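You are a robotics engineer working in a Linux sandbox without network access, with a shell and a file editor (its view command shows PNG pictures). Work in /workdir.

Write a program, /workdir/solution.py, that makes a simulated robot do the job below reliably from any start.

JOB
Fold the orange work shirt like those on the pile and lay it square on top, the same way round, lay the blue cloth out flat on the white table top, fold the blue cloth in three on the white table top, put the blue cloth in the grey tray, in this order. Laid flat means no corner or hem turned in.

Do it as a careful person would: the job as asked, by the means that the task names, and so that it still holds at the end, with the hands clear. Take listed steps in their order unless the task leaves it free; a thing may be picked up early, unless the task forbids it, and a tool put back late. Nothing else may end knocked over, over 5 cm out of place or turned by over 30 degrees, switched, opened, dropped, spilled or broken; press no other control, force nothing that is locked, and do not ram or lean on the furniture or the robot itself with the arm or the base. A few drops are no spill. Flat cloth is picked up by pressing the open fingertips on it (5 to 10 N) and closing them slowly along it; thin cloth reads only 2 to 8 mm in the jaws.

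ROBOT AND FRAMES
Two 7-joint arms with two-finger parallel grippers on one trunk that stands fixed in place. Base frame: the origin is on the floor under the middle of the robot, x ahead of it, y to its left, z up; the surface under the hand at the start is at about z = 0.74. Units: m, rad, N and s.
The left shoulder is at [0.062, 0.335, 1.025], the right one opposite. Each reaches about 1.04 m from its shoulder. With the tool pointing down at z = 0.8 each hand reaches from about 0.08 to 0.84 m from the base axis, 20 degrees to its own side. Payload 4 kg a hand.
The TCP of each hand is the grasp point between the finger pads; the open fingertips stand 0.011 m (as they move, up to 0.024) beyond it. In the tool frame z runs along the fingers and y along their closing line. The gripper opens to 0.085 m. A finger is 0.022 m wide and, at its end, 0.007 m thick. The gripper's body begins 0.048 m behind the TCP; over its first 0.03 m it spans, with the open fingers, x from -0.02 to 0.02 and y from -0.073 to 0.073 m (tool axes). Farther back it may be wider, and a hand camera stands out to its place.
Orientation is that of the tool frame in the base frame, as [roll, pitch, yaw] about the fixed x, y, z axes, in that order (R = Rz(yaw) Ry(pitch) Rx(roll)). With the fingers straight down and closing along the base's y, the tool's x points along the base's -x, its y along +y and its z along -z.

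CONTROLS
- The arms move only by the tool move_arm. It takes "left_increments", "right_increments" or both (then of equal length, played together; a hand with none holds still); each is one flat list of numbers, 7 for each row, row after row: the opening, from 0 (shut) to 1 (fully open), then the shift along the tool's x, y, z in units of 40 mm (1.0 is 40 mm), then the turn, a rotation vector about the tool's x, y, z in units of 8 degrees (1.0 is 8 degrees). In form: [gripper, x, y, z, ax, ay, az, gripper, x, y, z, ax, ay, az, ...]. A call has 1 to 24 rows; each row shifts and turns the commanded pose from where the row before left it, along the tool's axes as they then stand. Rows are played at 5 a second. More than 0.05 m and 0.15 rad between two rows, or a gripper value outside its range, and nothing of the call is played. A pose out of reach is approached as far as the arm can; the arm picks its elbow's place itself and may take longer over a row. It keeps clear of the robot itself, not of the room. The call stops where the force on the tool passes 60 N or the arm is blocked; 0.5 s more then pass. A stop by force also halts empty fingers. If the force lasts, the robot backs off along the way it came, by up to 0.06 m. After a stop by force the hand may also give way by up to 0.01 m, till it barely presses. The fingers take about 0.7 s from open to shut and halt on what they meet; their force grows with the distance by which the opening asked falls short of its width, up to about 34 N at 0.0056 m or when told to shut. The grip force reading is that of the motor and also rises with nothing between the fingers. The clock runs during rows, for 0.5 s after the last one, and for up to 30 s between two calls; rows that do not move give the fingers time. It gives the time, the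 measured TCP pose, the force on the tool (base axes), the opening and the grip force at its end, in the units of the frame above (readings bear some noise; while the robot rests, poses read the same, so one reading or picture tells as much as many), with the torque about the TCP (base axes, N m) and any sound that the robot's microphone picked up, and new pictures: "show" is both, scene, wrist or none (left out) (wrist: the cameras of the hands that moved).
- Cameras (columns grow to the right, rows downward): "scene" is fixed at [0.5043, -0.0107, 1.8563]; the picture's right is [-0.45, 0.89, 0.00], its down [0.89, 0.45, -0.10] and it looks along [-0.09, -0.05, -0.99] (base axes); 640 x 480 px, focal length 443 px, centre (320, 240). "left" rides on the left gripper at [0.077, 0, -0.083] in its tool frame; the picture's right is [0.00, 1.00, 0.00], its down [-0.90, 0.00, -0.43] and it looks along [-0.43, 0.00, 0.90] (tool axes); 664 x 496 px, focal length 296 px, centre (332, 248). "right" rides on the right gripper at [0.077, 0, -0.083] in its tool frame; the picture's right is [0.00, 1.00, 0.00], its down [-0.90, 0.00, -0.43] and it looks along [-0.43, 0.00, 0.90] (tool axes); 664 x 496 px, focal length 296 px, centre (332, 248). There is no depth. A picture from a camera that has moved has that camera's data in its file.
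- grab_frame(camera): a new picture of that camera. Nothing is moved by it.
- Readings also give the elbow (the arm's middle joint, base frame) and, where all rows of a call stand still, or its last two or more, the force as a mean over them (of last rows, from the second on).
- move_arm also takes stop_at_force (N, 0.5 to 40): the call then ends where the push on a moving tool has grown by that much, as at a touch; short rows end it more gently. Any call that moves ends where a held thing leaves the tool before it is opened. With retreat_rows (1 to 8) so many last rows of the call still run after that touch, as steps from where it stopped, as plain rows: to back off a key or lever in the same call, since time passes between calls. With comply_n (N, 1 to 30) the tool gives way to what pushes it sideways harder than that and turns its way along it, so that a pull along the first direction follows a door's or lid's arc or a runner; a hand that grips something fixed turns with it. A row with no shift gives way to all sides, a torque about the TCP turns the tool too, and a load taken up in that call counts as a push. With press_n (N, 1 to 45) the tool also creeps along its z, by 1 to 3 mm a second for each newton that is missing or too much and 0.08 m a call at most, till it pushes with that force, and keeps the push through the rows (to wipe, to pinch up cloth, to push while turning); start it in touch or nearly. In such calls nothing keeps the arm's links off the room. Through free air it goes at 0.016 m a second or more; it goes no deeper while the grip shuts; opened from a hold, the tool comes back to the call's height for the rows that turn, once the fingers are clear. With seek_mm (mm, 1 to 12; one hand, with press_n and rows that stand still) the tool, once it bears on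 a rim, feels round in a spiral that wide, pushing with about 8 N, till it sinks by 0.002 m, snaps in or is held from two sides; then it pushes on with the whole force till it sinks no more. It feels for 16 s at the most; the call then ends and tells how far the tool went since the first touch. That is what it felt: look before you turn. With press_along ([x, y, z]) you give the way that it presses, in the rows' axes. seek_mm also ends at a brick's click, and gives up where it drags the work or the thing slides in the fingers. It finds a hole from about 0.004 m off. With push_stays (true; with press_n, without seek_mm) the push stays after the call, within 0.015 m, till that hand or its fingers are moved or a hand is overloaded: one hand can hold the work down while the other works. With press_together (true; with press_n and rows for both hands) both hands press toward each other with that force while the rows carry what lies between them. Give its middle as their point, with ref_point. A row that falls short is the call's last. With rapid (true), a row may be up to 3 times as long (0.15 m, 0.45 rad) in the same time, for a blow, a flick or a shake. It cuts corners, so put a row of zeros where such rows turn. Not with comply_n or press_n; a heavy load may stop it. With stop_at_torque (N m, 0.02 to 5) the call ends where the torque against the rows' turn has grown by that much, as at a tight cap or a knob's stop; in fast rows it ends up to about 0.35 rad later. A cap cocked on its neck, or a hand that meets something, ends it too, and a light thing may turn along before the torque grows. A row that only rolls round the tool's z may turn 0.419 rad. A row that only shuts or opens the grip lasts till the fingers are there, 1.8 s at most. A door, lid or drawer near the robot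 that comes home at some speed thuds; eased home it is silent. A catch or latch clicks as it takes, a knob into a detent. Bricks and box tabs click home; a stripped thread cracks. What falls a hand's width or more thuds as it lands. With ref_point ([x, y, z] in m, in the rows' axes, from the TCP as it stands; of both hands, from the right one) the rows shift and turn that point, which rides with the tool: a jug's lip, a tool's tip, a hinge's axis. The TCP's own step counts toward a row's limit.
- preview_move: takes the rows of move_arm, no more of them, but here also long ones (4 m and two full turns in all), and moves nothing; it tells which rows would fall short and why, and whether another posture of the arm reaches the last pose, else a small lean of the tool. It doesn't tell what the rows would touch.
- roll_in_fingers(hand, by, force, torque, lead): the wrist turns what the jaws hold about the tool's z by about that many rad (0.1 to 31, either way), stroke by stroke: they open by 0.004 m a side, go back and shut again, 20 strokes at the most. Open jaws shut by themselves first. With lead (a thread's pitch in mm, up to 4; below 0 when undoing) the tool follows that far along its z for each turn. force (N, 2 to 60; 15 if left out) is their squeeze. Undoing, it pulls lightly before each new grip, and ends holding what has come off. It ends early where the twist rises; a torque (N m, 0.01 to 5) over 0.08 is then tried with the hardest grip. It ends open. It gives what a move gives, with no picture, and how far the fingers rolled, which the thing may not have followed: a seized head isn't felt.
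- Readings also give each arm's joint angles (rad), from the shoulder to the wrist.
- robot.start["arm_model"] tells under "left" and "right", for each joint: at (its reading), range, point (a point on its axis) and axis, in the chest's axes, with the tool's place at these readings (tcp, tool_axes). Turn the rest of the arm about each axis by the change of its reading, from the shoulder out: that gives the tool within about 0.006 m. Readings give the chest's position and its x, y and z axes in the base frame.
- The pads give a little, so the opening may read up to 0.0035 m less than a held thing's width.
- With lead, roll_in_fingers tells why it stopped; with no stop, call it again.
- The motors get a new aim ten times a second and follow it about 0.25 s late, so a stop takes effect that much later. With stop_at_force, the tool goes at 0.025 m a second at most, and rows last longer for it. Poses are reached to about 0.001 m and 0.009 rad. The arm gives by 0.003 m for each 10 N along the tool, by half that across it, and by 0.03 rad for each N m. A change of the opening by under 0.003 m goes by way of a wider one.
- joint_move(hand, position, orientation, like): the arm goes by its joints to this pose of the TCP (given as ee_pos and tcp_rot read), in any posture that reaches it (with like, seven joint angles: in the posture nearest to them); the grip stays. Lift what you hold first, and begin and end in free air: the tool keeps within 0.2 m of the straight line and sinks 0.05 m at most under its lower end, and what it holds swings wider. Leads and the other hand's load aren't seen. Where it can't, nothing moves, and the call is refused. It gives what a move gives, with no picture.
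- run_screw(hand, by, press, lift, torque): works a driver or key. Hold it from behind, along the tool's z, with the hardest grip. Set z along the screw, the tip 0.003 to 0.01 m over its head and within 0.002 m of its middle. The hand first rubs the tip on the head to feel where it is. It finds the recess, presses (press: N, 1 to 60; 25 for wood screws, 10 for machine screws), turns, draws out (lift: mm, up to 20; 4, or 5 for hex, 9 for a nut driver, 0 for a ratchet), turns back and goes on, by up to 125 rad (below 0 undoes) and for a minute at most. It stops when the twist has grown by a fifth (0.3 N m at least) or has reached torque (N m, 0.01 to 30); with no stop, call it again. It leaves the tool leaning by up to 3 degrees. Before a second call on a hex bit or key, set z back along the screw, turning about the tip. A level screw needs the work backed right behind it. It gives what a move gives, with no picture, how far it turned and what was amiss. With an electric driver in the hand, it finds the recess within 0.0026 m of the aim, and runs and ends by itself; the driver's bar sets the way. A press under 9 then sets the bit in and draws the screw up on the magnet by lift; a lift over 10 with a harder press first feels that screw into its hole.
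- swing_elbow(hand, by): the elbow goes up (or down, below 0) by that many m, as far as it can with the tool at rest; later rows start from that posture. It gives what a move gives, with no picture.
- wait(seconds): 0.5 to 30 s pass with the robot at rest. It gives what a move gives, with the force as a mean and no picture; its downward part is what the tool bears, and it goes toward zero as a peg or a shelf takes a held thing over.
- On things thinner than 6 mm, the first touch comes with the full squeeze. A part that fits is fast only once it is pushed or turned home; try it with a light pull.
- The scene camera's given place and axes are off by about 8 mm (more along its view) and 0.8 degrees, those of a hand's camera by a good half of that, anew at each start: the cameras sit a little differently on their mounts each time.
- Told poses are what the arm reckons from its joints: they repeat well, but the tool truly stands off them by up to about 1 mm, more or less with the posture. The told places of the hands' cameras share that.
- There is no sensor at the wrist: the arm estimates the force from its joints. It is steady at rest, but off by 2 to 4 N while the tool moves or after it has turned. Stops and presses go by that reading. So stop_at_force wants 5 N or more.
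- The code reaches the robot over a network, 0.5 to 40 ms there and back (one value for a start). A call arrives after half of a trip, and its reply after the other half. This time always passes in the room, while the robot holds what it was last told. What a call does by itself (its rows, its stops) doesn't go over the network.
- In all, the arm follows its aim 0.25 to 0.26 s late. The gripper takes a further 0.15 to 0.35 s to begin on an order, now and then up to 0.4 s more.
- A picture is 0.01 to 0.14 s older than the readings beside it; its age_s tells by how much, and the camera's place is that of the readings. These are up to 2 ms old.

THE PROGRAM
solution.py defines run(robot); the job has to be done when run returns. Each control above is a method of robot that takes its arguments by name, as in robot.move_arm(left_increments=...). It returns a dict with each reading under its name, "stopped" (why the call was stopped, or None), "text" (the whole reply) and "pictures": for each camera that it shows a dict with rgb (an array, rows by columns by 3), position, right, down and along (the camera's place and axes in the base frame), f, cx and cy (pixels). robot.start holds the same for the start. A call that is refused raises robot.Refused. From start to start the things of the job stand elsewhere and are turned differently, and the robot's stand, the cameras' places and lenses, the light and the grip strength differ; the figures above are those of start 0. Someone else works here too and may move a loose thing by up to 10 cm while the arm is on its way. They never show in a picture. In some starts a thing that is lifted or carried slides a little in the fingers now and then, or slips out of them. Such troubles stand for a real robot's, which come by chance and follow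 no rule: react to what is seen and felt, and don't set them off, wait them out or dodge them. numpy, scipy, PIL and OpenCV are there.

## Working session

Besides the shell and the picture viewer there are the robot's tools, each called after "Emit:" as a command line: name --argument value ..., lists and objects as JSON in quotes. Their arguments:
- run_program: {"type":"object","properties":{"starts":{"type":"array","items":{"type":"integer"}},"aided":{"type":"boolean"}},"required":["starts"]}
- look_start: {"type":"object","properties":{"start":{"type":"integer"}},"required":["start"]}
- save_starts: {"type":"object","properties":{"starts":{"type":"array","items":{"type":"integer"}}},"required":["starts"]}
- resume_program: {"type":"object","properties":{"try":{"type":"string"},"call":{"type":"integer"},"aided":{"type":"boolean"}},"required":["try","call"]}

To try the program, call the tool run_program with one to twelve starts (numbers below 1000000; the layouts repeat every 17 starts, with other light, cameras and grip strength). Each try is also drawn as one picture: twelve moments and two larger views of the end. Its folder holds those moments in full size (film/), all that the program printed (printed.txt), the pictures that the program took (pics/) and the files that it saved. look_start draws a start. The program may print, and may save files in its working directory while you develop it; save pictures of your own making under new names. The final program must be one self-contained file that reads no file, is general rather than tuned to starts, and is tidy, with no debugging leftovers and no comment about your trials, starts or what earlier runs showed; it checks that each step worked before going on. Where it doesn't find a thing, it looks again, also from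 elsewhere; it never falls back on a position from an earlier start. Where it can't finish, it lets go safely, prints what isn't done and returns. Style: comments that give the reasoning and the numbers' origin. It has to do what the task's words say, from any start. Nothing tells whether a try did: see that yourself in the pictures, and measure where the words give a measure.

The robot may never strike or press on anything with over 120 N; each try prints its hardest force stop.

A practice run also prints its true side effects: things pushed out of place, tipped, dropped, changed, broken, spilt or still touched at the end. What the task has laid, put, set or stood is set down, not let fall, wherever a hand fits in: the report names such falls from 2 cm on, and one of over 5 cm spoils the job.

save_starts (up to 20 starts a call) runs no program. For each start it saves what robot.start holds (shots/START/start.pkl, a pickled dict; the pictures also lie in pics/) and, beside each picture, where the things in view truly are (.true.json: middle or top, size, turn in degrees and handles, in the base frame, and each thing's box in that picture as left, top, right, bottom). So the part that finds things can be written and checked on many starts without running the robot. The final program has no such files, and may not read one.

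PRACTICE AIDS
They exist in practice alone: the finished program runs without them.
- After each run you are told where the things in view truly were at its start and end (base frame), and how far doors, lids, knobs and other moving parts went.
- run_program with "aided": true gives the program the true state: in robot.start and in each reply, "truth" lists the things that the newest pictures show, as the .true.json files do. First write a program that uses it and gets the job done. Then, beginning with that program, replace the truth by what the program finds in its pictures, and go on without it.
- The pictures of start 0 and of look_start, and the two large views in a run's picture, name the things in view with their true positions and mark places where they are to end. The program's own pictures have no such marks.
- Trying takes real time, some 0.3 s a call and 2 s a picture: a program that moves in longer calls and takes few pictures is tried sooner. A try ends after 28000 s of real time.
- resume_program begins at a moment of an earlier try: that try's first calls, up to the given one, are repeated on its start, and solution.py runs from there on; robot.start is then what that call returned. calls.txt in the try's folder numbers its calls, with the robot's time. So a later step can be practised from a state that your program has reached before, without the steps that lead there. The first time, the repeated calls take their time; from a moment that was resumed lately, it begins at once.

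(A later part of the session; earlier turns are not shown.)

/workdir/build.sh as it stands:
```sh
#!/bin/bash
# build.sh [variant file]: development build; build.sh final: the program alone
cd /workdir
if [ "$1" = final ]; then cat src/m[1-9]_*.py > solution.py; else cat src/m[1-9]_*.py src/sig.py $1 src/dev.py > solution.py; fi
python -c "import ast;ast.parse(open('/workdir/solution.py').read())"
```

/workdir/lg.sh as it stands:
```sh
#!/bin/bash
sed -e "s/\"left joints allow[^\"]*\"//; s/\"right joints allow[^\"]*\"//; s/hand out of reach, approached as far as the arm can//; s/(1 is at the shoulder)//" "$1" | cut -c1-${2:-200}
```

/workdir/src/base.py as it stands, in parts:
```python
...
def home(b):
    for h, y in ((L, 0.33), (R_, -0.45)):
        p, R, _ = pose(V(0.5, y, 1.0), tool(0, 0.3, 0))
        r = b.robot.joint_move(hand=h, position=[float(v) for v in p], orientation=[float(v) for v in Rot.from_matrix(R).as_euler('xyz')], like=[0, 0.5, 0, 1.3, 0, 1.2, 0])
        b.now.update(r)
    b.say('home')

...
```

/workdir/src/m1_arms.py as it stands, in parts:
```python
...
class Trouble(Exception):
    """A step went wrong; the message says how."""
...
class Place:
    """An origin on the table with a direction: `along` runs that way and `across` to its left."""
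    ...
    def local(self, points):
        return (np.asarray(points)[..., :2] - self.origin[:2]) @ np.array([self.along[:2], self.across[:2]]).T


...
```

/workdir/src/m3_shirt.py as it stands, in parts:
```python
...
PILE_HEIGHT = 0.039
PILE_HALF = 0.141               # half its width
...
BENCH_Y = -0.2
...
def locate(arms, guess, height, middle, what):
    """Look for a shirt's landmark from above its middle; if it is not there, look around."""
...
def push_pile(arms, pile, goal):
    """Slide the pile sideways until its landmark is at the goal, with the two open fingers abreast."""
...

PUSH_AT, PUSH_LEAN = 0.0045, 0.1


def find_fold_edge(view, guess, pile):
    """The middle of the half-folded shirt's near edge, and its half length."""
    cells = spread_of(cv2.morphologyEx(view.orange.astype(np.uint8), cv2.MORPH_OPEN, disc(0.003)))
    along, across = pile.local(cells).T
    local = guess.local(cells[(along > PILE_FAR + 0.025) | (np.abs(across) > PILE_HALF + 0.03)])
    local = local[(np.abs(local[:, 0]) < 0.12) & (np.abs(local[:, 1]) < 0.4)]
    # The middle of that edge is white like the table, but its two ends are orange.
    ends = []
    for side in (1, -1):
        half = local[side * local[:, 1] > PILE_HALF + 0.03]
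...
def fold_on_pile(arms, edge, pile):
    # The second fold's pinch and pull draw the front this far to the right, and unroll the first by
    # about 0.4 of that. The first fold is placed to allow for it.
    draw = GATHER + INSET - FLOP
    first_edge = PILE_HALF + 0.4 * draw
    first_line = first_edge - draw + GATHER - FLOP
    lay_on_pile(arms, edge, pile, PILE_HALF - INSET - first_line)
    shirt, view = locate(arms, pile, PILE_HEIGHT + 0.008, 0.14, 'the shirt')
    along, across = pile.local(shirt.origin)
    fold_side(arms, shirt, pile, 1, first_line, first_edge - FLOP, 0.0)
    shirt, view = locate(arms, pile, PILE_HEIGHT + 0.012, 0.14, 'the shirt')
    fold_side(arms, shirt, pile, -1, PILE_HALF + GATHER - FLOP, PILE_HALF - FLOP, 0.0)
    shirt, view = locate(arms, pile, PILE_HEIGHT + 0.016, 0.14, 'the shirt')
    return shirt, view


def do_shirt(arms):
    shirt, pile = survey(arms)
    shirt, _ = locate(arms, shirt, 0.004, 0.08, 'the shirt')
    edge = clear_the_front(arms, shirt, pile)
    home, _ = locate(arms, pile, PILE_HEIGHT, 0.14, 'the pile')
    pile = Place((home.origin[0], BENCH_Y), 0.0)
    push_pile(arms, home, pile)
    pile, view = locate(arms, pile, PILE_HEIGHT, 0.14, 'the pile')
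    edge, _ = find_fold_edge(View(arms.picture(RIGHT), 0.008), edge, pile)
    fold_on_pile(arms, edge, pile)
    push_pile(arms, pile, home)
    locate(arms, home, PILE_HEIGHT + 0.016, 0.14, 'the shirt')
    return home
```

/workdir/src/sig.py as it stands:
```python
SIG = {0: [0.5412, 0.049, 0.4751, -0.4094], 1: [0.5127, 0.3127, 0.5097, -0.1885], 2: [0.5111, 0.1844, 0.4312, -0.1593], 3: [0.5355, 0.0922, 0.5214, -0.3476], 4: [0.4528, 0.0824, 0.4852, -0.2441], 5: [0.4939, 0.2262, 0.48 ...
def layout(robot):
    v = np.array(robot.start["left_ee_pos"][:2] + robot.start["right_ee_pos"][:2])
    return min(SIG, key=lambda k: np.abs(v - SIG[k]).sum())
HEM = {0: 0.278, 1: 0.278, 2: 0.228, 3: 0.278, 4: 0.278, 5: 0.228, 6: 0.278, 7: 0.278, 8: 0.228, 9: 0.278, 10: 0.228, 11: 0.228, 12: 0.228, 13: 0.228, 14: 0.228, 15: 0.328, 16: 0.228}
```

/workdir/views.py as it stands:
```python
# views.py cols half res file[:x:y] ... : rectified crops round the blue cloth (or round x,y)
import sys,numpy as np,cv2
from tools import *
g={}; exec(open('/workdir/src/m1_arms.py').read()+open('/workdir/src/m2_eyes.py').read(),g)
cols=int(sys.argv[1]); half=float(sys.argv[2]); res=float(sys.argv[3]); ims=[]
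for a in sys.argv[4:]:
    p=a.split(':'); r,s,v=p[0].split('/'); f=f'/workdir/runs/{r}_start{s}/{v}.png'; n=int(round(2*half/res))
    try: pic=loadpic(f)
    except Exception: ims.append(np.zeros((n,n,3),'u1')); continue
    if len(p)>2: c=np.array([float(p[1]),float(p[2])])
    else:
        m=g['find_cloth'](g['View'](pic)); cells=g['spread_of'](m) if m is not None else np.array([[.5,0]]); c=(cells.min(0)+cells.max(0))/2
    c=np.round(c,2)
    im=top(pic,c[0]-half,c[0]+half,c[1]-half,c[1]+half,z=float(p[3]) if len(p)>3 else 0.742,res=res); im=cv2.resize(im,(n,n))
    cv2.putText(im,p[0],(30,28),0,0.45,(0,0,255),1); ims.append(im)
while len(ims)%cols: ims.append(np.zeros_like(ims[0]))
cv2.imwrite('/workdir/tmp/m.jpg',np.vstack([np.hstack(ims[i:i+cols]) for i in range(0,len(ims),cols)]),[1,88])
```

View /workdir/tmp/m.jpg

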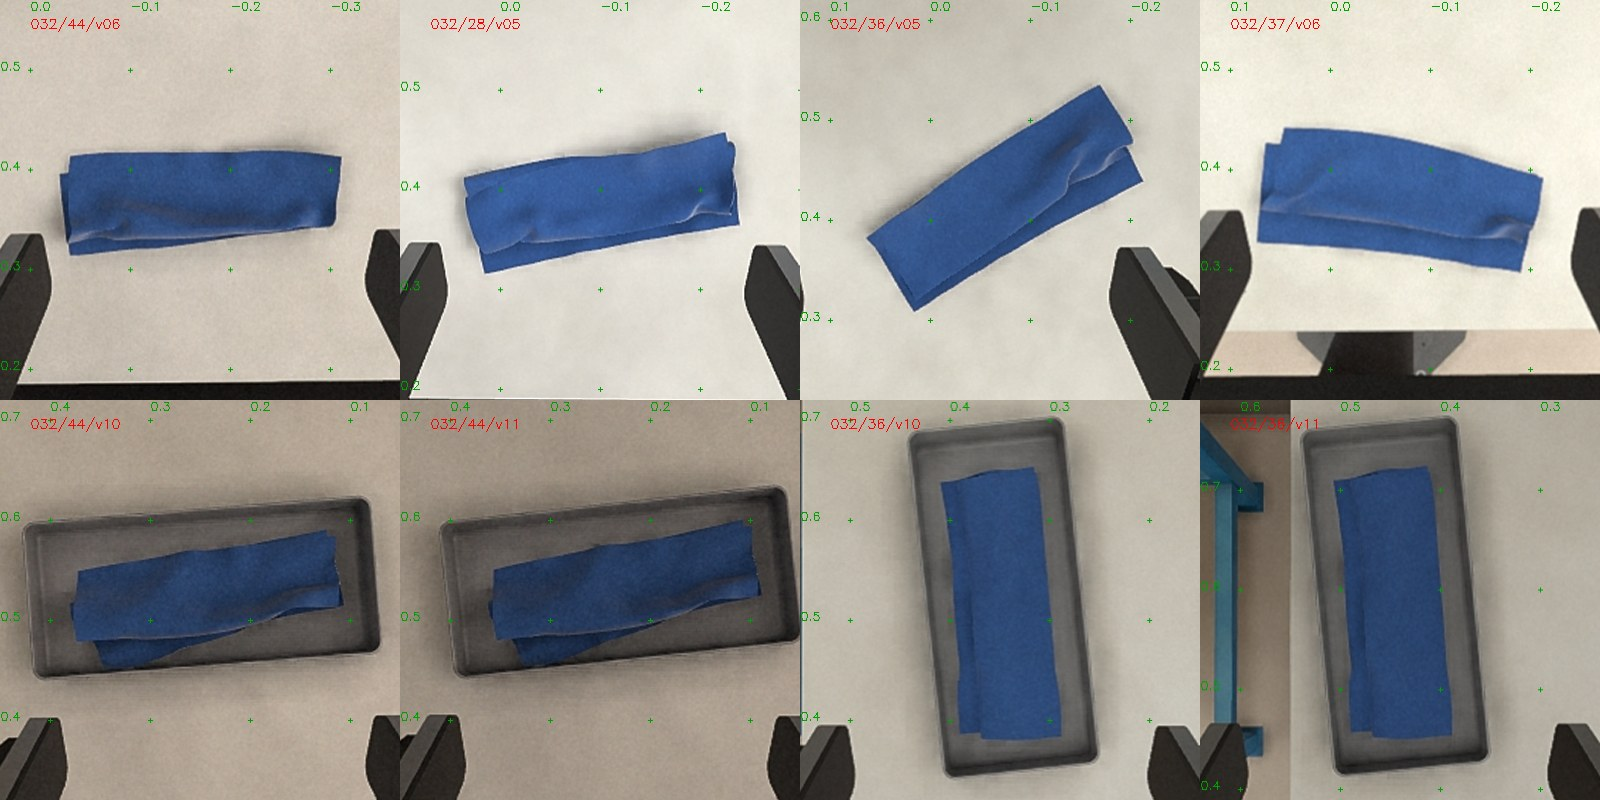

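```bash
cd /workdir; ls runs | grep -E '^0(0[6-9]|1[0-4])' | tr '\n' ' '; for d in runs/011_*; do echo == $d; ./lg.sh $d/log.txt 260 | head -40; break; done
```

```text
006_start0 006_start13 006_start16 006_start3 006_start4 006_start6 006_start7 006_start9 007_start0 007_start1 007_start2 007_start3 007_start5 008_start13 009_start0 009_start13 009_start15 009_start2 010_start15 011_start0 011_start1 011_start2 011_start3 012_start1 013_start0 013_start1 013_start2 013_start3 014_start3 == runs/011_start0
0 {}
  v01 l SHIRT own[[0.278,-0.101],[0.278,-0.599],[0.827,-0.712],[0.827,0.012]] neck[0.959,-0.35] ext[[0.818,0.022],[0.278,-0.101],[0.278,-0.599],[0.818,-0.722]] top0.747
  v02 r SHIRT own[[0.278,-0.101],[0.278,-0.599],[0.827,-0.712],[0.827,0.012]] neck[0.959,-0.35] ext[[0.818,0.022],[0.278,-0.101],[0.278,-0.599],[0.818,-0.722]] top0.747
[18s c4] survey () -> (P(0.622,-0.354,0.0),P(0.277,-0.791,0.0))
  v03 r SHIRT own[[0.278,-0.101],[0.278,-0.599],[0.827,-0.712],[0.827,0.012]] neck[0.959,-0.35] ext[[0.818,0.022],[0.278,-0.101],[0.278,-0.599],[0.818,-0.722]] top0.747
[21s c6] locate (P(0.622,-0.354,0.0),0.004,0.080,the shirt) -> (P(0.638,-0.350,0.0),.)
  pinch l 0.50 at [0.594, -0.153, 0.749] gap 3.5 3.7s
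  pinch r 0.50 at [0.595, -0.551, 0.744] gap 4.0 3.5s
[42s c12] clear_the_front (P(0.638,-0.350,0.0),P(0.277,-0.791,0.0)) -> P(0.677,-0.350,0.0)
  v04 r SHIRT own[[0.819,-0.113],[0.801,-0.586],[0.824,-0.607],[0.852,-0.103]] neck[0.897,-0.355] ext[[0.861,-0.091],[0.675,-0.106],[0.667,-0.593],[0.889,-0.606]] top0.799 slab[0.437,-0.786]-89.0 slab[0.455,-0.793]-91.0
[46s c14] locate (P(0.277,-0.791,0.0),0.039,0.140,the pile) -> (P(0.286,-0.789,1.4),.)
[56s c17] push_pile (P(0.286,-0.789,1.4),P(0.286,-0.200,0.0)) -> None
  v05 r SHIRT own[[0.819,-0.113],[0.801,-0.586],[0.824,-0.607],[0.852,-0.103]] neck[0.897,-0.355] ext[[0.861,-0.091],[0.674,-0.105],[0.667,-0.593],[0.889,-0.606]] top0.799 slab[0.433,-0.201]-88.0 slab[0.449,-0.203]-90.0
[60s c19] locate (P(0.286,-0.200,0.0),0.039,0.140,the pile) -> (P(0.284,-0.206,1.8),.)
  v06 r SHIRT own[[0.819,-0.113],[0.801,-0.586],[0.824,-0.607],[0.852,-0.103]] neck[0.897,-0.355] ext[[0.861,-0.091],[0.674,-0.105],[0.667,-0.593],[0.889,-0.606]] top0.799 slab[0.433,-0.201]-88.0 slab[0.449,-0.203]-90.0
[60s c20] find_fold_edge (.,P(0.677,-0.350,0.0),P(0.284,-0.206,1.8)) -> (P(0.661,-0.351,-0.4),0.245)
  pinch l 0.55 at [0.676, -0.151, 0.749] gap 4.8 3.5s
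  pinch r 0.55 at [0.673, -0.551, 0.745] gap 3.5 3.7s
[82s c26] lay_on_pile (P(0.661,-0.351,-0.4),P(0.284,-0.206,1.8),-0.021) -> None
  v07 r SHIRT own[[0.541,0.021],[0.543,-0.419],[0.484,-0.461],[0.469,0.026]] neck[0.621,-0.209] ext[[0.508,0.068],[0.255,0.013],[0.275,-0.451],[0.531,-0.493]] top0.799 slab[0.433,-0.201]-88.0 slab[0.449,-0.203]-90.0
[86s c28] locate (P(0.284,-0.206,1.8),0.047,0.140,the shirt) -> (P(0.298,-0.225,2.5),.)
  pinch l 0.70 at [0.294, -0.1, 0.785] gap 3.3 4.7s
  pinch r 0.70 at [0.538, -0.088, 0.785] gap 5.9 9.0s
  pinch l 0.80 at [0.295, -0.102, 0.786] gap 4.4 4.7s
  pinch l 0.80 at [0.295, -0.103, 0.785] gap 5.9 9.9s
[131s c38] fold_side (P(0.298,-0.225,2.5),P(0.284,-0.206,1.8),1,0.126,0.148) -> None
  v08 r SHIRT own[[0.543,-0.142],[0.535,-0.386],[0.452,-0.422],[0.465,-0.186]] neck[0.599,-0.157] ext[[0.579,-0.024],[0.245,-0.057],[0.256,-0.395],[0.5,-0.443]] top0.817 slab[0.433,-0.202]-88.0 slab[0.449,-0.203]-90.0
[135s c40] locate (P(0.284,-0.206,1.8),0.051,0.140,the shirt) -> (P(0.278,-0.149,-1.0),.)
  pinch l 0.70 at [0.274, -0.306, 0.786] gap 6.4 8.4s
  pinch r 0.70 at [0.519, -0.31, 0.786] gap 6.4 8.3s
[164s c46] fold_side (P(0.278,-0.149,-1.0),P(0.284,-0.206,1.8),-1,0.157,0.127) -> None
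  v09 r SHIRT own[[0.541,-0.143],[0.557,-0.256],[0.461,-0.187],[0.465,-0.188]] neck[0.601,-0.186] ext[[0.582,-0.052],[0.242,-0.078],[0.268,-0.349],[0.586,-0.343]] top0.822 slab[0.433,-0.202]-88.0 slab[0.449,-0.203]-90.0
[169s c48] locate (P(0.284,-0.206,1.8),0.055,0.140,the shirt) -> (P(0.288,-0.200,2.8),.)
  !c51 ['stopped in row 7 (right hand): the force on the tool passed its limit at 60 N (the readings are from after the stop); the commanded pose is now the measured one'] [0.45  0.42  0.983] [ 0.448 -0.224  0.768]
  !c52 ['stopped in row 4 (right hand): the held thing left the tool; the commanded pose is now the measured one'] [0.449 0.42  0.983] [ 0.449 -0.224  0.87 ]
[179s c52] find_tray ((.)) -> (P(0.556,0.269,1.0),0.221)
  v10 l CLOTH own[[0.336,0.131,0.742],[0.384,0.055,0.741],[0.389,-0.064,0.741],[0.544,0.033,0.741]] top0.786 open0.43 tray[0.561,0.265]2.0
[183s c54] flat_square (.) -> None
[183s c54] neighbours (.) -> ((C(0.388,-0.058,0.6),C(0.536,0.036,0.8)))
  pinch r 0.45 at [0.405, -0.05, 0.742] gap 5.9 7.9s
```

```bash
cd /workdir; grep -h "locate.*0.05[15]" runs/011_*/log.txt | cut -c1-120; python views.py 4 0.25 0.00125 011/0/v05:0.43:-0.2:0.78 011/0/v07:0.43:-0.2:0.787 011/0/v08:0.43:-0.2:0.79 011/0/v09:0.43:-0.2:0.795 011/1/v09:0.43:-0.2:0.795 011/2/v09:0.38:-0.2:0.795 011/3/v09:0.43:-0.2:0.795 011/3/v08:0.43:-0.2:0.795
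```

```text
[135s c40] locate (P(0.284,-0.206,1.8),0.051,0.140,the shirt) -> (P(0.278,-0.149,-1.0),.)
[169s c48] locate (P(0.284,-0.206,1.8),0.055,0.140,the shirt) -> (P(0.288,-0.200,2.8),.)
[135s c38] locate (P(0.238,-0.208,3.0),0.051,0.140,the shirt) -> (P(0.237,-0.157,1.9),.)
[172s c46] locate (P(0.238,-0.208,3.0),0.055,0.140,the shirt) -> (P(0.244,-0.201,3.3),.)
[191s c51] locate (P(0.246,-0.689,1.8),0.055,0.140,the shirt) -> (P(0.220,-0.637,-16.5),.)
```

View /workdir/tmp/m.jpg

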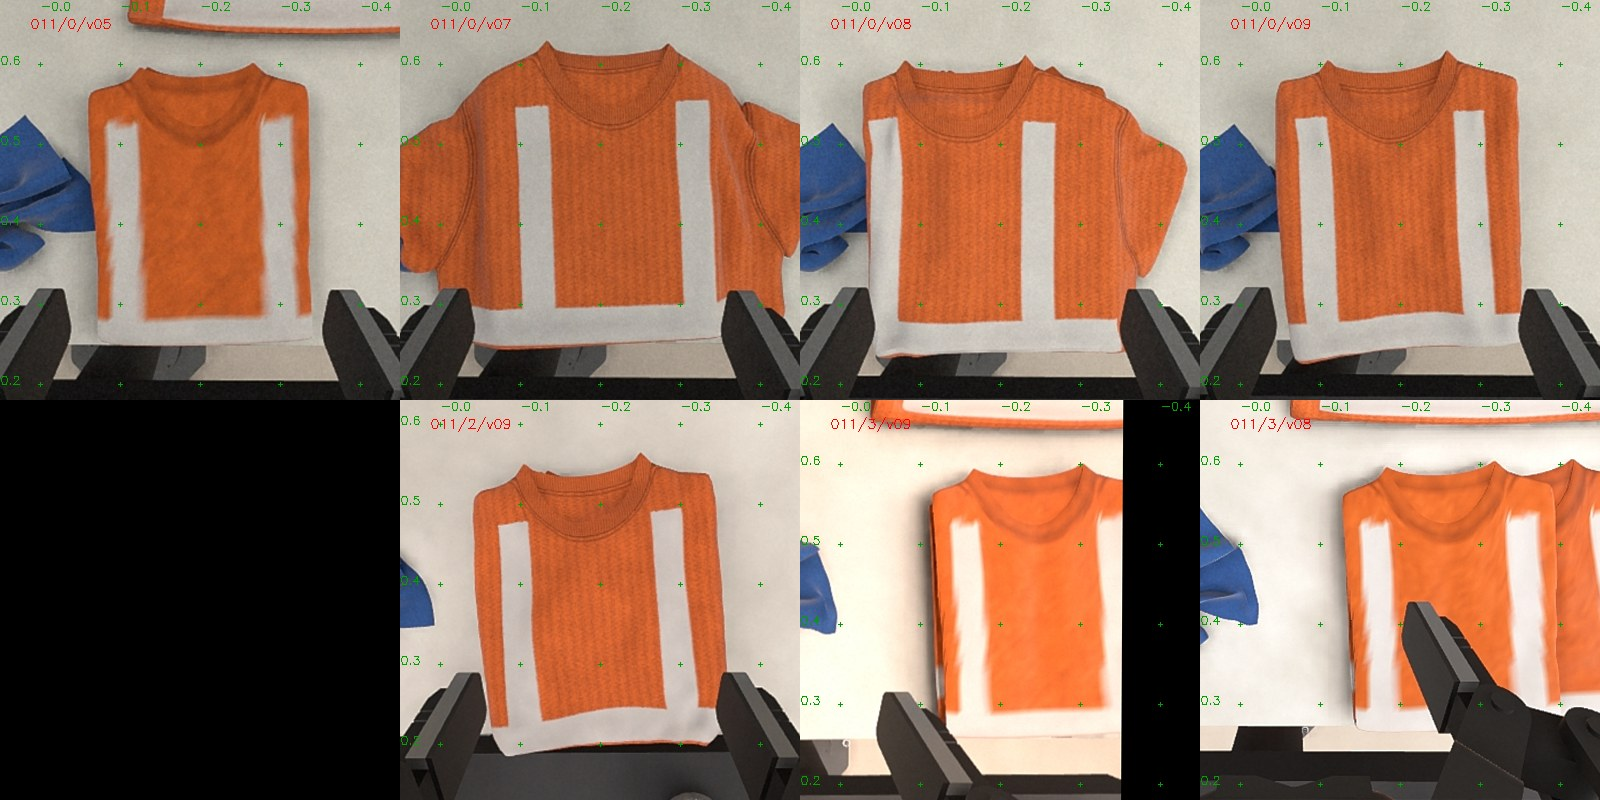

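```bash
cd /workdir; python - <<'E'
import re
s=open('src/m3_shirt.py').read()
s=s.replace("first_edge = PILE_HALF + 0.4 * draw","first_edge = PILE_HALF + 0.17 * draw")
s=s.replace('''PUSH_AT, PUSH_LEAN = 0.0045, 0.1
''','''PUSH_AT, PUSH_LEAN = 0.0045, 0.1


def slide_pile(arms, pile, goal, height):
    """Push the pile until it is seen at the goal; returns where it then is."""
    for _ in range(3):
        push_pile(arms, pile, goal)
        pile, _ = locate(arms, goal, height, 0.14, 'the pile')
        if np.abs(goal.local(pile.origin)).max() < 0.025:
            return pile
    raise Trouble('the pile would not slide')
''')
s=s.replace('''    pile = Place((home.origin[0], BENCH_Y), 0.0)
    push_pile(arms, home, pile)
    pile, view = locate(arms, pile, PILE_HEIGHT, 0.14, 'the pile')
''','''    pile = slide_pile(arms, home, Place((home.origin[0], BENCH_Y), 0.0), PILE_HEIGHT)
''')
s=s.replace('''    push_pile(arms, pile, home)
    locate(arms, home, PILE_HEIGHT + 0.016, 0.14, 'the shirt')
''','''    slide_pile(arms, pile, home, PILE_HEIGHT + 0.016)
''')
open('src/m3_shirt.py','w').write(s)
E
cat > src/nocloth.py <<'E'
def do_cloth(arms, pile):
    pass
E
./build.sh src/nocloth.py
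```

```text
(no output)
```

Emit:
run_program --starts '[3,1,2,15]' --aided true

```text
start 3: the program ran to its end; ended at 180 s after 47 calls; force stops 0; side effects: none; picture: runs/033_start3/film.png
truly, at the start (base frame, m): orange work shirt middle [0.645, -0.3, 0.742], its own corners (two of the hem, then the upper outer ends) [[0.278, -0.051, 0.742], [0.278, -0.549, 0.742], [0.827, -0.662, 0.741], [0.827, 0.062, 0.741]], the middle of its top edge [0.959, -0.3, 0.742], 100% lying open; blue cloth middle [0.419, 0.107, 0.753], its own corners [[0.337, 0.182, 0.742], [0.384, 0.105, 0.741], [0.396, -0.016, 0.741], [0.552, 0.087, 0.741]], 43% lying open; white table top top [0.63, -0.3, 0.74], turned -90.0 degrees; wash tray top [0.714, 0.315, 0.744], turned 138.0 degrees; grey tray middle [0.714, 0.315, 0.757], turned 138.0 degrees
truly, at the end (base frame, m): orange work shirt middle [0.413, -0.748, 0.79], its own corners (two of the hem, then the upper outer ends) [[0.546, -0.72, 0.781], [0.536, -0.793, 0.782], [0.474, -0.703, 0.789], [0.48, -0.819, 0.78]], the middle of its top edge [0.601, -0.728, 0.781], 29% lying open; blue cloth middle [0.415, 0.106, 0.752], its own corners [[0.337, 0.182, 0.742], [0.384, 0.105, 0.741], [0.383, -0.015, 0.741], [0.548, 0.085, 0.741]], 43% lying open; white table top top [0.63, -0.3, 0.74], turned -90.0 degrees; wash tray top [0.714, 0.315, 0.744], turned 138.0 degrees; folded orange work shirt middle [0.439, -0.735, 0.769], turned -88.0 degrees; grey tray middle [0.714, 0.315, 0.757], turned 138.0 degrees
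Not done: a hand could not reach its place

start 1: the program ran to its end; ended at 194 s after 48 calls; force stops 0; side effects: none; picture: runs/033_start1/film.png
truly, at the start (base frame, m): orange work shirt middle [0.645, -0.15, 0.742], its own corners (two of the hem, then the upper outer ends) [[0.278, 0.099, 0.742], [0.278, -0.399, 0.742], [0.827, -0.512, 0.741], [0.827, 0.212, 0.741]], the middle of its top edge [0.959, -0.15, 0.742], 100% lying open; blue cloth middle [0.418, 0.257, 0.754], its own corners [[0.337, 0.332, 0.742], [0.384, 0.255, 0.741], [0.396, 0.134, 0.741], [0.492, 0.234, 0.787]], 39% lying open; white table top top [0.63, -0.15, 0.74], turned -90.0 degrees; wash tray top [0.58, 0.33, 0.744], turned -90.0 degrees; grey tray middle [0.58, 0.33, 0.757], turned -90.0 degrees
truly, at the end (base frame, m): orange work shirt middle [0.387, -0.59, 0.796], its own corners (two of the hem, then the upper outer ends) [[0.307, -0.549, 0.781], [0.449, -0.568, 0.797], [0.478, -0.571, 0.798], [0.478, -0.632, 0.78]], the middle of its top edge [0.602, -0.558, 0.781], 30% lying open; blue cloth middle [0.418, 0.257, 0.754], its own corners [[0.337, 0.332, 0.742], [0.384, 0.255, 0.741], [0.396, 0.134, 0.741], [0.492, 0.234, 0.787]], 39% lying open; white table top top [0.63, -0.15, 0.74], turned -90.0 degrees; wash tray top [0.58, 0.33, 0.744], turned -90.0 degrees; grey tray middle [0.58, 0.33, 0.757], turned -90.0 degrees; folded orange work shirt middle [0.441, -0.578, 0.769], turned -88.0 degrees; folded orange work shirt middle [0.457, -0.576, 0.749], turned -89.0 degrees

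start 2: the program ran to its end; ended at 189 s after 46 calls; force stops 0; side effects: none; picture: runs/033_start2/film.png
truly, at the start (base frame, m): orange work shirt middle [0.595, -0.25, 0.742], its own corners (two of the hem, then the upper outer ends) [[0.228, -0.001, 0.742], [0.228, -0.499, 0.742], [0.777, -0.612, 0.741], [0.777, 0.112, 0.741]], the middle of its top edge [0.909, -0.25, 0.742], 100% lying open; blue cloth middle [0.369, 0.157, 0.753], its own corners [[0.287, 0.232, 0.742], [0.334, 0.155, 0.741], [0.346, 0.034, 0.741], [0.502, 0.137, 0.741]], 43% lying open; white table top top [0.58, -0.25, 0.74], turned -90.0 degrees; wash tray top [0.591, 0.444, 0.744], turned -172.0 degrees; grey tray middle [0.591, 0.444, 0.757], turned -172.0 degrees
truly, at the end (base frame, m): orange work shirt middle [0.357, -0.69, 0.794], its own corners (two of the hem, then the upper outer ends) [[0.481, -0.669, 0.781], [0.48, -0.734, 0.782], [0.415, -0.667, 0.791], [0.416, -0.709, 0.78]], the middle of its top edge [0.554, -0.668, 0.781], 30% lying open; blue cloth middle [0.368, 0.157, 0.753], its own corners [[0.287, 0.232, 0.742], [0.334, 0.155, 0.741], [0.34, 0.034, 0.741], [0.502, 0.137, 0.741]], 44% lying open; white table top top [0.58, -0.25, 0.74], turned -90.0 degrees; wash tray top [0.591, 0.444, 0.744], turned -172.0 degrees; grey tray middle [0.591, 0.444, 0.757], turned -172.0 degrees; folded orange work shirt middle [0.388, -0.678, 0.769], turned -88.0 degrees; folded orange work shirt middle [0.405, -0.677, 0.749], turned -89.0 degrees

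start 15: the program ran to its end; ended at 191 s after 48 calls; force stops 0; side effects: none; picture: runs/033_start15/film.png
truly, at the start (base frame, m): orange work shirt middle [0.695, -0.2, 0.742], its own corners (two of the hem, then the upper outer ends) [[0.328, 0.049, 0.742], [0.328, -0.449, 0.742], [0.877, -0.562, 0.741], [0.877, 0.162, 0.741]], the middle of its top edge [1.009, -0.2, 0.742], 100% lying open; blue cloth middle [0.468, 0.207, 0.754], its own corners [[0.387, 0.282, 0.742], [0.434, 0.205, 0.741], [0.446, 0.084, 0.741], [0.542, 0.184, 0.787]], 39% lying open; white table top top [0.68, -0.2, 0.74], turned -90.0 degrees; wash tray top [0.63, 0.28, 0.744], turned -90.0 degrees; grey tray middle [0.63, 0.28, 0.757], turned -90.0 degrees
truly, at the end (base frame, m): orange work shirt middle [0.462, -0.64, 0.792], its own corners (two of the hem, then the upper outer ends) [[0.58, -0.61, 0.781], [0.576, -0.671, 0.781], [0.524, -0.609, 0.79], [0.535, -0.683, 0.78]], the middle of its top edge [0.656, -0.616, 0.781], 31% lying open; blue cloth middle [0.468, 0.207, 0.754], its own corners [[0.387, 0.282, 0.742], [0.434, 0.205, 0.741], [0.446, 0.084, 0.741], [0.542, 0.184, 0.787]], 39% lying open; white table top top [0.68, -0.2, 0.74], turned -90.0 degrees; wash tray top [0.63, 0.28, 0.744], turned -90.0 degrees; grey tray middle [0.63, 0.28, 0.757], turned -90.0 degrees; folded orange work shirt middle [0.49, -0.63, 0.769], turned -89.0 degrees; folded orange work shirt middle [0.506, -0.63, 0.749], turned -89.0 degrees
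```

```bash
cd /workdir; for s in 3 1 2 15; do echo == $s; ./lg.sh runs/033_start$s/log.txt 250 | tail -n +8 | grep -v "push_pile\|v0[56]" | sed 's/own.*neck/neck/' | cut -c1-230; done; python views.py 4 0.25 0.00125 033/3/v08:0.43:-0.2:0.795 033/1/v08:0.43:-0.2:0.795 033/2/v08:0.38:-0.2:0.795 033/15/v08:0.48:-0.2:0.795 033/3/v09:0.43:-0.73:0.795 033/1/v09:0.43:-0.58:0.795 033/2/v09:0.38:-0.68:0.795 033/15/v09:0.48:-0.63:0.795
```

```text
== 3
[47s c11] clear_the_front (P(0.643,-0.303,0.0),P(0.283,-0.745,0.0)) -> P(0.683,-0.303,0.0)
  v03 r SHIRT neck[0.901,-0.306] ext[[0.883,-0.072],[0.684,-0.055],[0.675,-0.543],[0.893,-0.548]] top0.805 slab[0.437,-0.736]-89.0 slab[0.455,-0.743]-91.0
[51s c13] locate (P(0.283,-0.745,0.0),0.039,0.140,the pile) -> (P(0.292,-0.743,1.5),.)
  v04 r SHIRT neck[0.901,-0.306] ext[[0.883,-0.072],[0.681,-0.056],[0.674,-0.543],[0.893,-0.548]] top0.805 slab[0.425,-0.203]-87.0 slab[0.441,-0.203]-89.0
[66s c18] locate (P(0.292,-0.200,0.0),0.039,0.140,the pile) -> (P(0.281,-0.216,3.4),.)
[66s c19] find_fold_edge (.,P(0.683,-0.303,0.0),P(0.281,-0.216,3.4)) -> (P(0.669,-0.306,0.2),0.243)
  stroke 0.55>0.00 l[0.684, -0.108, 0.749] gap 5.5 10.0s
  stroke 0.55>0.00 r[0.684, -0.505, 0.746] gap 7.7 10.7s
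  holds [3.5, 3.3]
[102s c25] lay_on_pile (P(0.669,-0.306,0.2),P(0.281,-0.216,3.4),-0.009) -> None
[107s c27] locate (P(0.281,-0.216,3.4),0.047,0.140,the shirt) -> (P(0.298,-0.223,4.1),.)
  stroke 0.70>0.00 l[0.293, -0.112, 0.785] gap 8.4 r[0.536, -0.093, 0.785] gap 7.7 11.4s
  holds [7.9, 7.3]
[131s c32] fold_side (P(0.298,-0.223,4.1),P(0.281,-0.216,3.4),1,0.114,0.136) -> None
  v07 r SHIRT neck[0.585,-0.155] ext[[0.577,-0.045],[0.228,-0.071],[0.257,-0.41],[0.506,-0.456]] top0.81 slab[0.425,-0.203]-87.0 slab[0.441,-0.203]-89.0
[134s c34] locate (P(0.281,-0.216,3.4),0.051,0.140,the shirt) -> (P(0.275,-0.175,3.8),.)
  stroke 0.70>0.00 l[0.284, -0.335, 0.786] gap 7.9 r[0.532, -0.316, 0.785] gap 7.7 11.2s
  holds [6.8, 7.3]
[158s c39] fold_side (P(0.275,-0.175,3.8),P(0.281,-0.216,3.4),-1,0.157,0.127) -> None
  v08 r SHIRT neck[0.586,-0.187] ext[[0.568,-0.059],[0.23,-0.091],[0.248,-0.341],[0.577,-0.34]] top0.822
[163s c41] locate (P(0.281,-0.216,3.4),0.055,0.140,the shirt) -> (P(0.280,-0.208,3.4),.)
  !c45 ['right : row 11 (row 11: joint 1 at its end (1 is at the sho'] [0.449 0.42  0.982] [ 0.424 -0.651  1.01 ]
real 1218
== 1
[50s c11] clear_the_front (P(0.645,-0.147,0.7),P(0.286,-0.583,0.0)) -> P(0.686,-0.230,0.0)
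  v03 r SHIRT neck[0.882,-0.234] ext[[0.906,0.007],[0.691,0.012],[0.675,-0.477],[0.899,-0.485]] top0.803 slab[0.437,-0.586]-89.0 slab[0.455,-0.593]-91.0
[54s c13] locate (P(0.286,-0.583,0.0),0.039,0.140,the pile) -> (P(0.292,-0.587,1.8),.)
  v04 r SHIRT neck[0.882,-0.234] ext[[0.906,0.007],[0.686,0.012],[0.675,-0.477],[0.899,-0.485]] top0.803 slab[0.425,-0.202]-87.0 slab[0.442,-0.202]-89.0
[68s c18] locate (P(0.292,-0.200,0.0),0.039,0.140,the pile) -> (P(0.280,-0.207,3.3),.)
[68s c19] find_fold_edge (.,P(0.686,-0.230,0.0),P(0.280,-0.207,3.3)) -> (P(0.677,-0.225,-0.2),0.243)
  stroke 0.55>0.00 l[0.694, -0.027, 0.75] gap 7.2 8.9s
  stroke 0.55>0.00 r[0.689, -0.425, 0.745] gap 3.6 5.7s
  holds [5.6, 3.6]
[98s c25] lay_on_pile (P(0.677,-0.225,-0.2),P(0.280,-0.207,3.3),-0.009) -> None
[102s c27] locate (P(0.280,-0.207,3.3),0.047,0.140,the shirt) -> (P(0.290,-0.225,1.6),.)
  stroke 0.70>0.00 l[0.288, -0.113, 0.785] gap 5.6 r[0.533, -0.104, 0.786] gap 6.8 16.5s
  holds [3.2, 4.3]
[131s c32] fold_side (P(0.290,-0.225,1.6),P(0.280,-0.207,3.3),1,0.114,0.136) -> None
  v07 r SHIRT neck[0.59,-0.141] ext[[0.57,-0.023],[0.243,-0.076],[0.257,-0.416],[0.518,-0.439]] top0.825 slab[0.425,-0.202]-87.0 slab[0.442,-0.202]-89.0
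[134s c34] locate (P(0.280,-0.207,3.3),0.051,0.140,the shirt) -> (P(0.278,-0.172,5.7),.)
  stroke 0.70>0.00 l[0.292, -0.33, 0.785] gap 7.2 r[0.536, -0.306, 0.784] gap 3.2 15.7s
  stroke 0.80>0.00 r[0.536, -0.306, 0.784] gap 5.6 10.1s
  holds [6.5, 3.6]
[174s c41] fold_side (P(0.278,-0.172,5.7),P(0.280,-0.207,3.3),-1,0.157,0.127) -> None
  v08 r SHIRT neck[0.586,-0.178] ext[[0.567,-0.052],[0.249,-0.089],[0.241,-0.34],[0.576,-0.337]] top0.84 slab[0.425,-0.202]-87.0 slab[0.442,-0.202]-89.0
[179s c43] locate (P(0.280,-0.207,3.3),0.055,0.140,the shirt) -> (P(0.273,-0.209,6.1),.)
  v09 r SHIRT neck[0.602,-0.558] ext[[0.584,-0.431],[0.266,-0.463],[0.252,-0.713],[0.589,-0.717]] top0.84 slab[0.441,-0.578]-88.0 slab[0.457,-0.576]-89.0
[194s c48] locate (P(0.292,-0.587,1.8),0.055,0.140,the pile) -> (P(0.287,-0.583,5.0),.)
real 1307
== 2
[52s c11] clear_the_front (P(0.597,-0.248,0.0),P(0.238,-0.685,0.0)) -> P(0.638,-0.248,0.0)
  v03 r SHIRT neck[0.849,-0.254] ext[[0.835,-0.018],[0.641,-0.01],[0.633,-0.494],[0.806,-0.517]] top0.804 slab[0.387,-0.686]-89.0 slab[0.405,-0.693]-91.0
[56s c13] locate (P(0.238,-0.685,0.0),0.039,0.140,the pile) -> (P(0.246,-0.689,1.8),.)
  v04 r SHIRT neck[0.849,-0.254] ext[[0.835,-0.018],[0.64,-0.01],[0.633,-0.494],[0.806,-0.517]] top0.804 slab[0.377,-0.203]-88.0 slab[0.393,-0.203]-89.0
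[71s c18] locate (P(0.246,-0.200,0.0),0.039,0.140,the pile) -> (P(0.235,-0.208,2.6),.)
[71s c19] find_fold_edge (.,P(0.638,-0.248,0.0),P(0.235,-0.208,2.6)) -> (P(0.626,-0.250,-0.2),0.239)
  stroke 0.55>0.00 l[0.645, -0.05, 0.75] gap 7.2 9.7s
  stroke 0.55>0.00 r[0.638, -0.45, 0.745] gap 5.5 9.9s
  holds [4.1, 3.5]
[105s c25] lay_on_pile (P(0.626,-0.250,-0.2),P(0.235,-0.208,2.6),-0.009) -> None
[110s c27] locate (P(0.235,-0.208,2.6),0.047,0.140,the shirt) -> (P(0.249,-0.222,2.3),.)
  stroke 0.70>0.00 l[0.244, -0.11, 0.786] gap 6.4 r[0.49, -0.1, 0.787] gap 7.2 12.7s
  holds [3.5, 4.3]
[136s c32] fold_side (P(0.249,-0.222,2.3),P(0.235,-0.208,2.6),1,0.114,0.136) -> None
  v07 r SHIRT neck[0.544,-0.148] ext[[0.532,-0.038],[0.202,-0.072],[0.221,-0.403],[0.468,-0.441]] top0.822 slab[0.377,-0.202]-88.0
[140s c34] locate (P(0.235,-0.208,2.6),0.051,0.140,the shirt) -> (P(0.236,-0.168,3.4),.)
  stroke 0.70>0.00 l[0.246, -0.325, 0.786] gap 7.2 r[0.493, -0.311, 0.785] gap 8.4 12.7s
  holds [4.3, 8.1]
[166s c39] fold_side (P(0.236,-0.168,3.4),P(0.235,-0.208,2.6),-1,0.157,0.127) -> None
  v08 r SHIRT neck[0.541,-0.186] ext[[0.521,-0.053],[0.204,-0.088],[0.204,-0.344],[0.52,-0.343]] top0.829 slab[0.376,-0.202]-88.0
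[171s c41] locate (P(0.235,-0.208,2.6),0.055,0.140,the shirt) -> (P(0.233,-0.201,2.6),.)
  v09 r SHIRT neck[0.554,-0.668] ext[[0.534,-0.534],[0.216,-0.566],[0.212,-0.823],[0.53,-0.823]] top0.829 slab[0.388,-0.678]-88.0
[189s c46] locate (P(0.246,-0.689,1.8),0.055,0.140,the pile) -> (P(0.244,-0.680,2.2),.)
real 1130
== 15
[42s c11] clear_the_front (P(0.687,-0.200,-0.7),P(0.325,-0.642,0.0)) -> P(0.725,-0.230,0.0)
  v03 r SHIRT neck[0.941,-0.227] ext[[0.93,0.009],[0.73,0.015],[0.713,-0.473],[0.943,-0.47]] top0.807 slab[0.487,-0.636]-89.0 slab[0.505,-0.643]-91.0
[46s c13] locate (P(0.325,-0.642,0.0),0.039,0.140,the pile) -> (P(0.334,-0.641,1.5),.)
  v04 r SHIRT neck[0.941,-0.227] ext[[0.93,0.009],[0.728,0.015],[0.713,-0.473],[0.943,-0.47]] top0.807 slab[0.475,-0.2]-87.0 slab[0.492,-0.201]-89.0
[61s c18] locate (P(0.334,-0.200,0.0),0.039,0.140,the pile) -> (P(0.322,-0.210,2.9),.)
[61s c19] find_fold_edge (.,P(0.725,-0.230,0.0),P(0.322,-0.210,2.9)) -> (P(0.705,-0.230,-0.9),0.242)
  stroke 0.55>0.00 l[0.726, -0.031, 0.75] gap 6.3 9.4s
  stroke 0.55>0.00 r[0.716, -0.429, 0.745] gap 5.9 10.5s
  holds [4.9, 4.6]
  holds [4.9, 4.6]
[96s c25] lay_on_pile (P(0.705,-0.230,-0.9),P(0.322,-0.210,2.9),-0.009) -> None
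[100s c27] locate (P(0.322,-0.210,2.9),0.047,0.140,the shirt) -> (P(0.345,-0.222,5.0),.)
  stroke 0.70>0.00 l[0.339, -0.11, 0.784] gap 6.3 r[0.579, -0.089, 0.785] gap 3.8 16.9s
  stroke 0.80>0.00 r[0.58, -0.089, 0.785] gap 6.6 11.9s
  holds [4.6, 6.3]
[143s c34] fold_side (P(0.345,-0.222,5.0),P(0.322,-0.210,2.9),1,0.114,0.136) -> None
  v07 r SHIRT neck[0.639,-0.147] ext[[0.625,-0.035],[0.278,-0.075],[0.293,-0.406],[0.558,-0.449]] top0.816 slab[0.475,-0.201]-87.0 slab[0.492,-0.201]-89.0
[147s c36] locate (P(0.322,-0.210,2.9),0.051,0.140,the shirt) -> (P(0.315,-0.165,2.9),.)
  stroke 0.70>0.00 l[0.325, -0.325, 0.784] gap 6.3 r[0.567, -0.311, 0.785] gap 7.3 10.2s
  holds [3.5, 6.6]
[171s c41] fold_side (P(0.315,-0.165,2.9),P(0.322,-0.210,2.9),-1,0.157,0.127) -> None
  v08 r SHIRT neck[0.64,-0.182] ext[[0.614,-0.047],[0.285,-0.09],[0.29,-0.334],[0.631,-0.343]] top0.822 slab[0.475,-0.201]-87.0 slab[0.492,-0.201]-89.0
[176s c43] locate (P(0.322,-0.210,2.9),0.055,0.140,the shirt) -> (P(0.328,-0.203,3.7),.)
  v09 r SHIRT neck[0.656,-0.616] ext[[0.632,-0.481],[0.302,-0.517],[0.301,-0.763],[0.642,-0.777]] top0.822 slab[0.49,-0.63]-89.0 slab[0.506,-0.63]-89.0
[191s c48] locate (P(0.334,-0.641,1.5),0.055,0.140,the pile) -> (P(0.343,-0.632,2.5),.)
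real 1264
```

View /workdir/tmp/m.jpg

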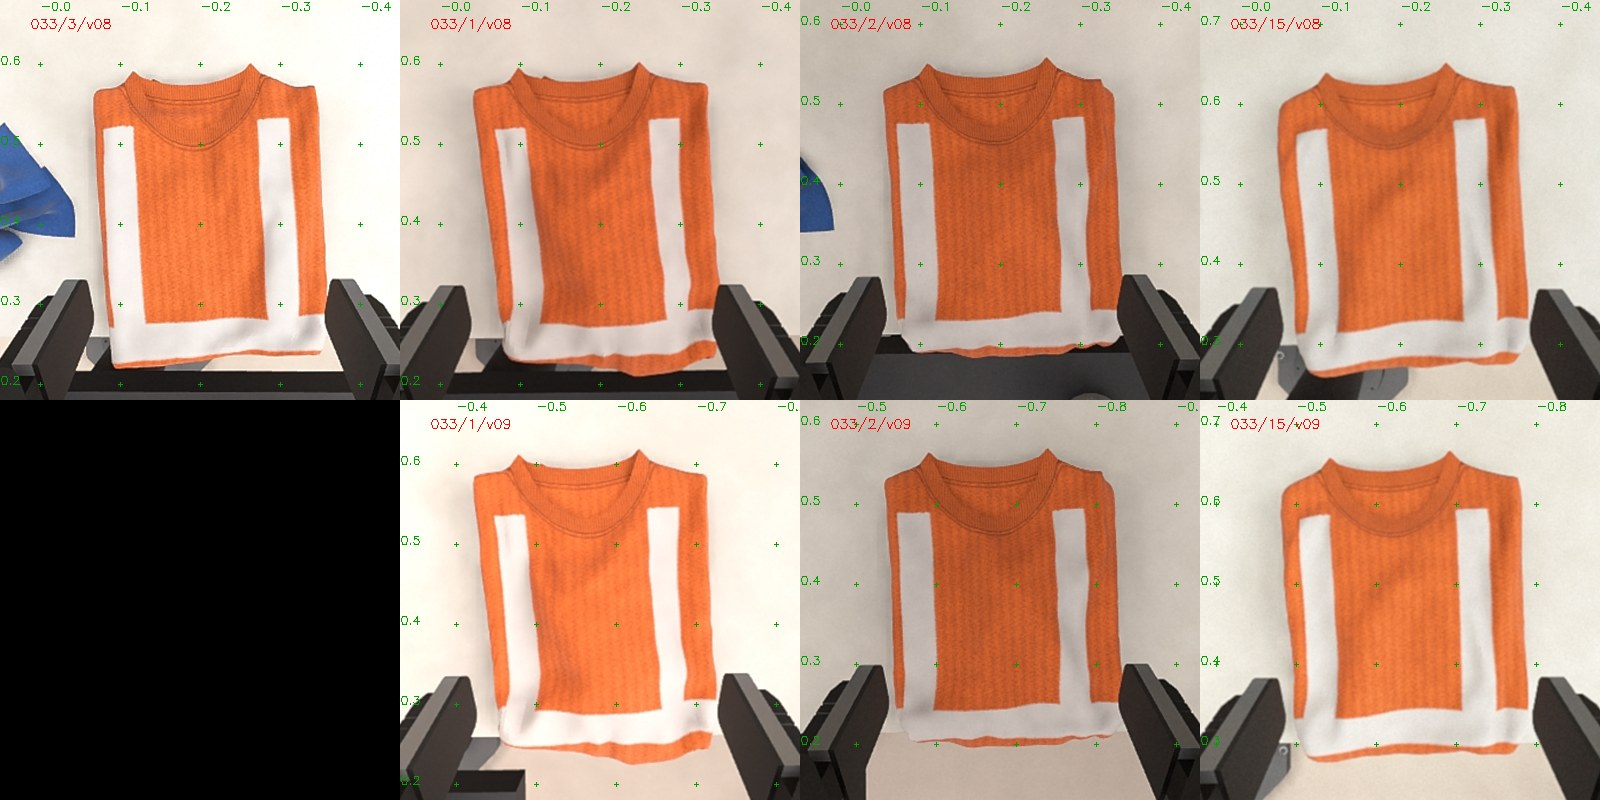

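```bash
cd /workdir; for s in 3 1 2 15; do grep -h "v0[678] r" runs/033_start$s/log.txt | sed 's/ext.*top/top/; s/slab.*//' | cut -c1-200; done; python -c "
import cv2,numpy as np,glob
ims=[]
for s in (3,1):
    fs=sorted(glob.glob(f'runs/033_start{s}/film/*'))
    print(fs[-3:])
"
```

```text
  v06 r SHIRT own[[0.502,-0.002],[0.526,-0.419],[0.515,-0.451],[0.454,0.043]] neck[0.612,-0.195] top0.795
  v07 r SHIRT own[[0.531,-0.183],[0.528,-0.395],[0.494,-0.428],[0.464,-0.278]] neck[0.585,-0.155] top0.81 
  v08 r SHIRT own[[0.532,-0.181],[0.524,-0.254],[0.459,-0.165],[0.468,-0.281]] neck[0.586,-0.187] top0.822
  v06 r SHIRT own[[0.529,0.016],[0.53,-0.395],[0.486,-0.441],[0.429,0.038]] neck[0.609,-0.218] top0.801 
  v07 r SHIRT own[[0.292,-0.174],[0.52,-0.373],[0.474,-0.424],[0.463,-0.253]] neck[0.59,-0.141] top0.825 
  v08 r SHIRT own[[0.291,-0.174],[0.434,-0.19],[0.463,-0.193],[0.464,-0.253]] neck[0.586,-0.178] top0.84 
  v06 r SHIRT own[[0.479,0.019],[0.465,-0.389],[0.437,-0.438],[0.383,0.04]] neck[0.562,-0.209] top0.799 
  v07 r SHIRT own[[0.473,-0.178],[0.483,-0.36],[0.427,-0.416],[0.406,-0.228]] neck[0.544,-0.148] top0.822 
  v08 r SHIRT own[[0.469,-0.188],[0.469,-0.255],[0.404,-0.186],[0.405,-0.228]] neck[0.541,-0.186] top0.829 
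  v06 r SHIRT own[[0.567,0.022],[0.535,-0.412],[0.57,-0.432],[0.486,0.036]] neck[0.665,-0.19] top0.797 
  v07 r SHIRT own[[0.565,-0.173],[0.525,-0.389],[0.55,-0.417],[0.521,-0.249]] neck[0.639,-0.147] top0.816 
  v08 r SHIRT own[[0.564,-0.175],[0.563,-0.237],[0.508,-0.176],[0.522,-0.249]] neck[0.64,-0.182] top0.822 
['runs/033_start3/film/09_140s.png', 'runs/033_start3/film/10_163s.png', 'runs/033_start3/film/11_180s.png']
['runs/033_start1/film/09_155s.png', 'runs/033_start1/film/10_179s.png', 'runs/033_start1/film/11_194s.png']
```

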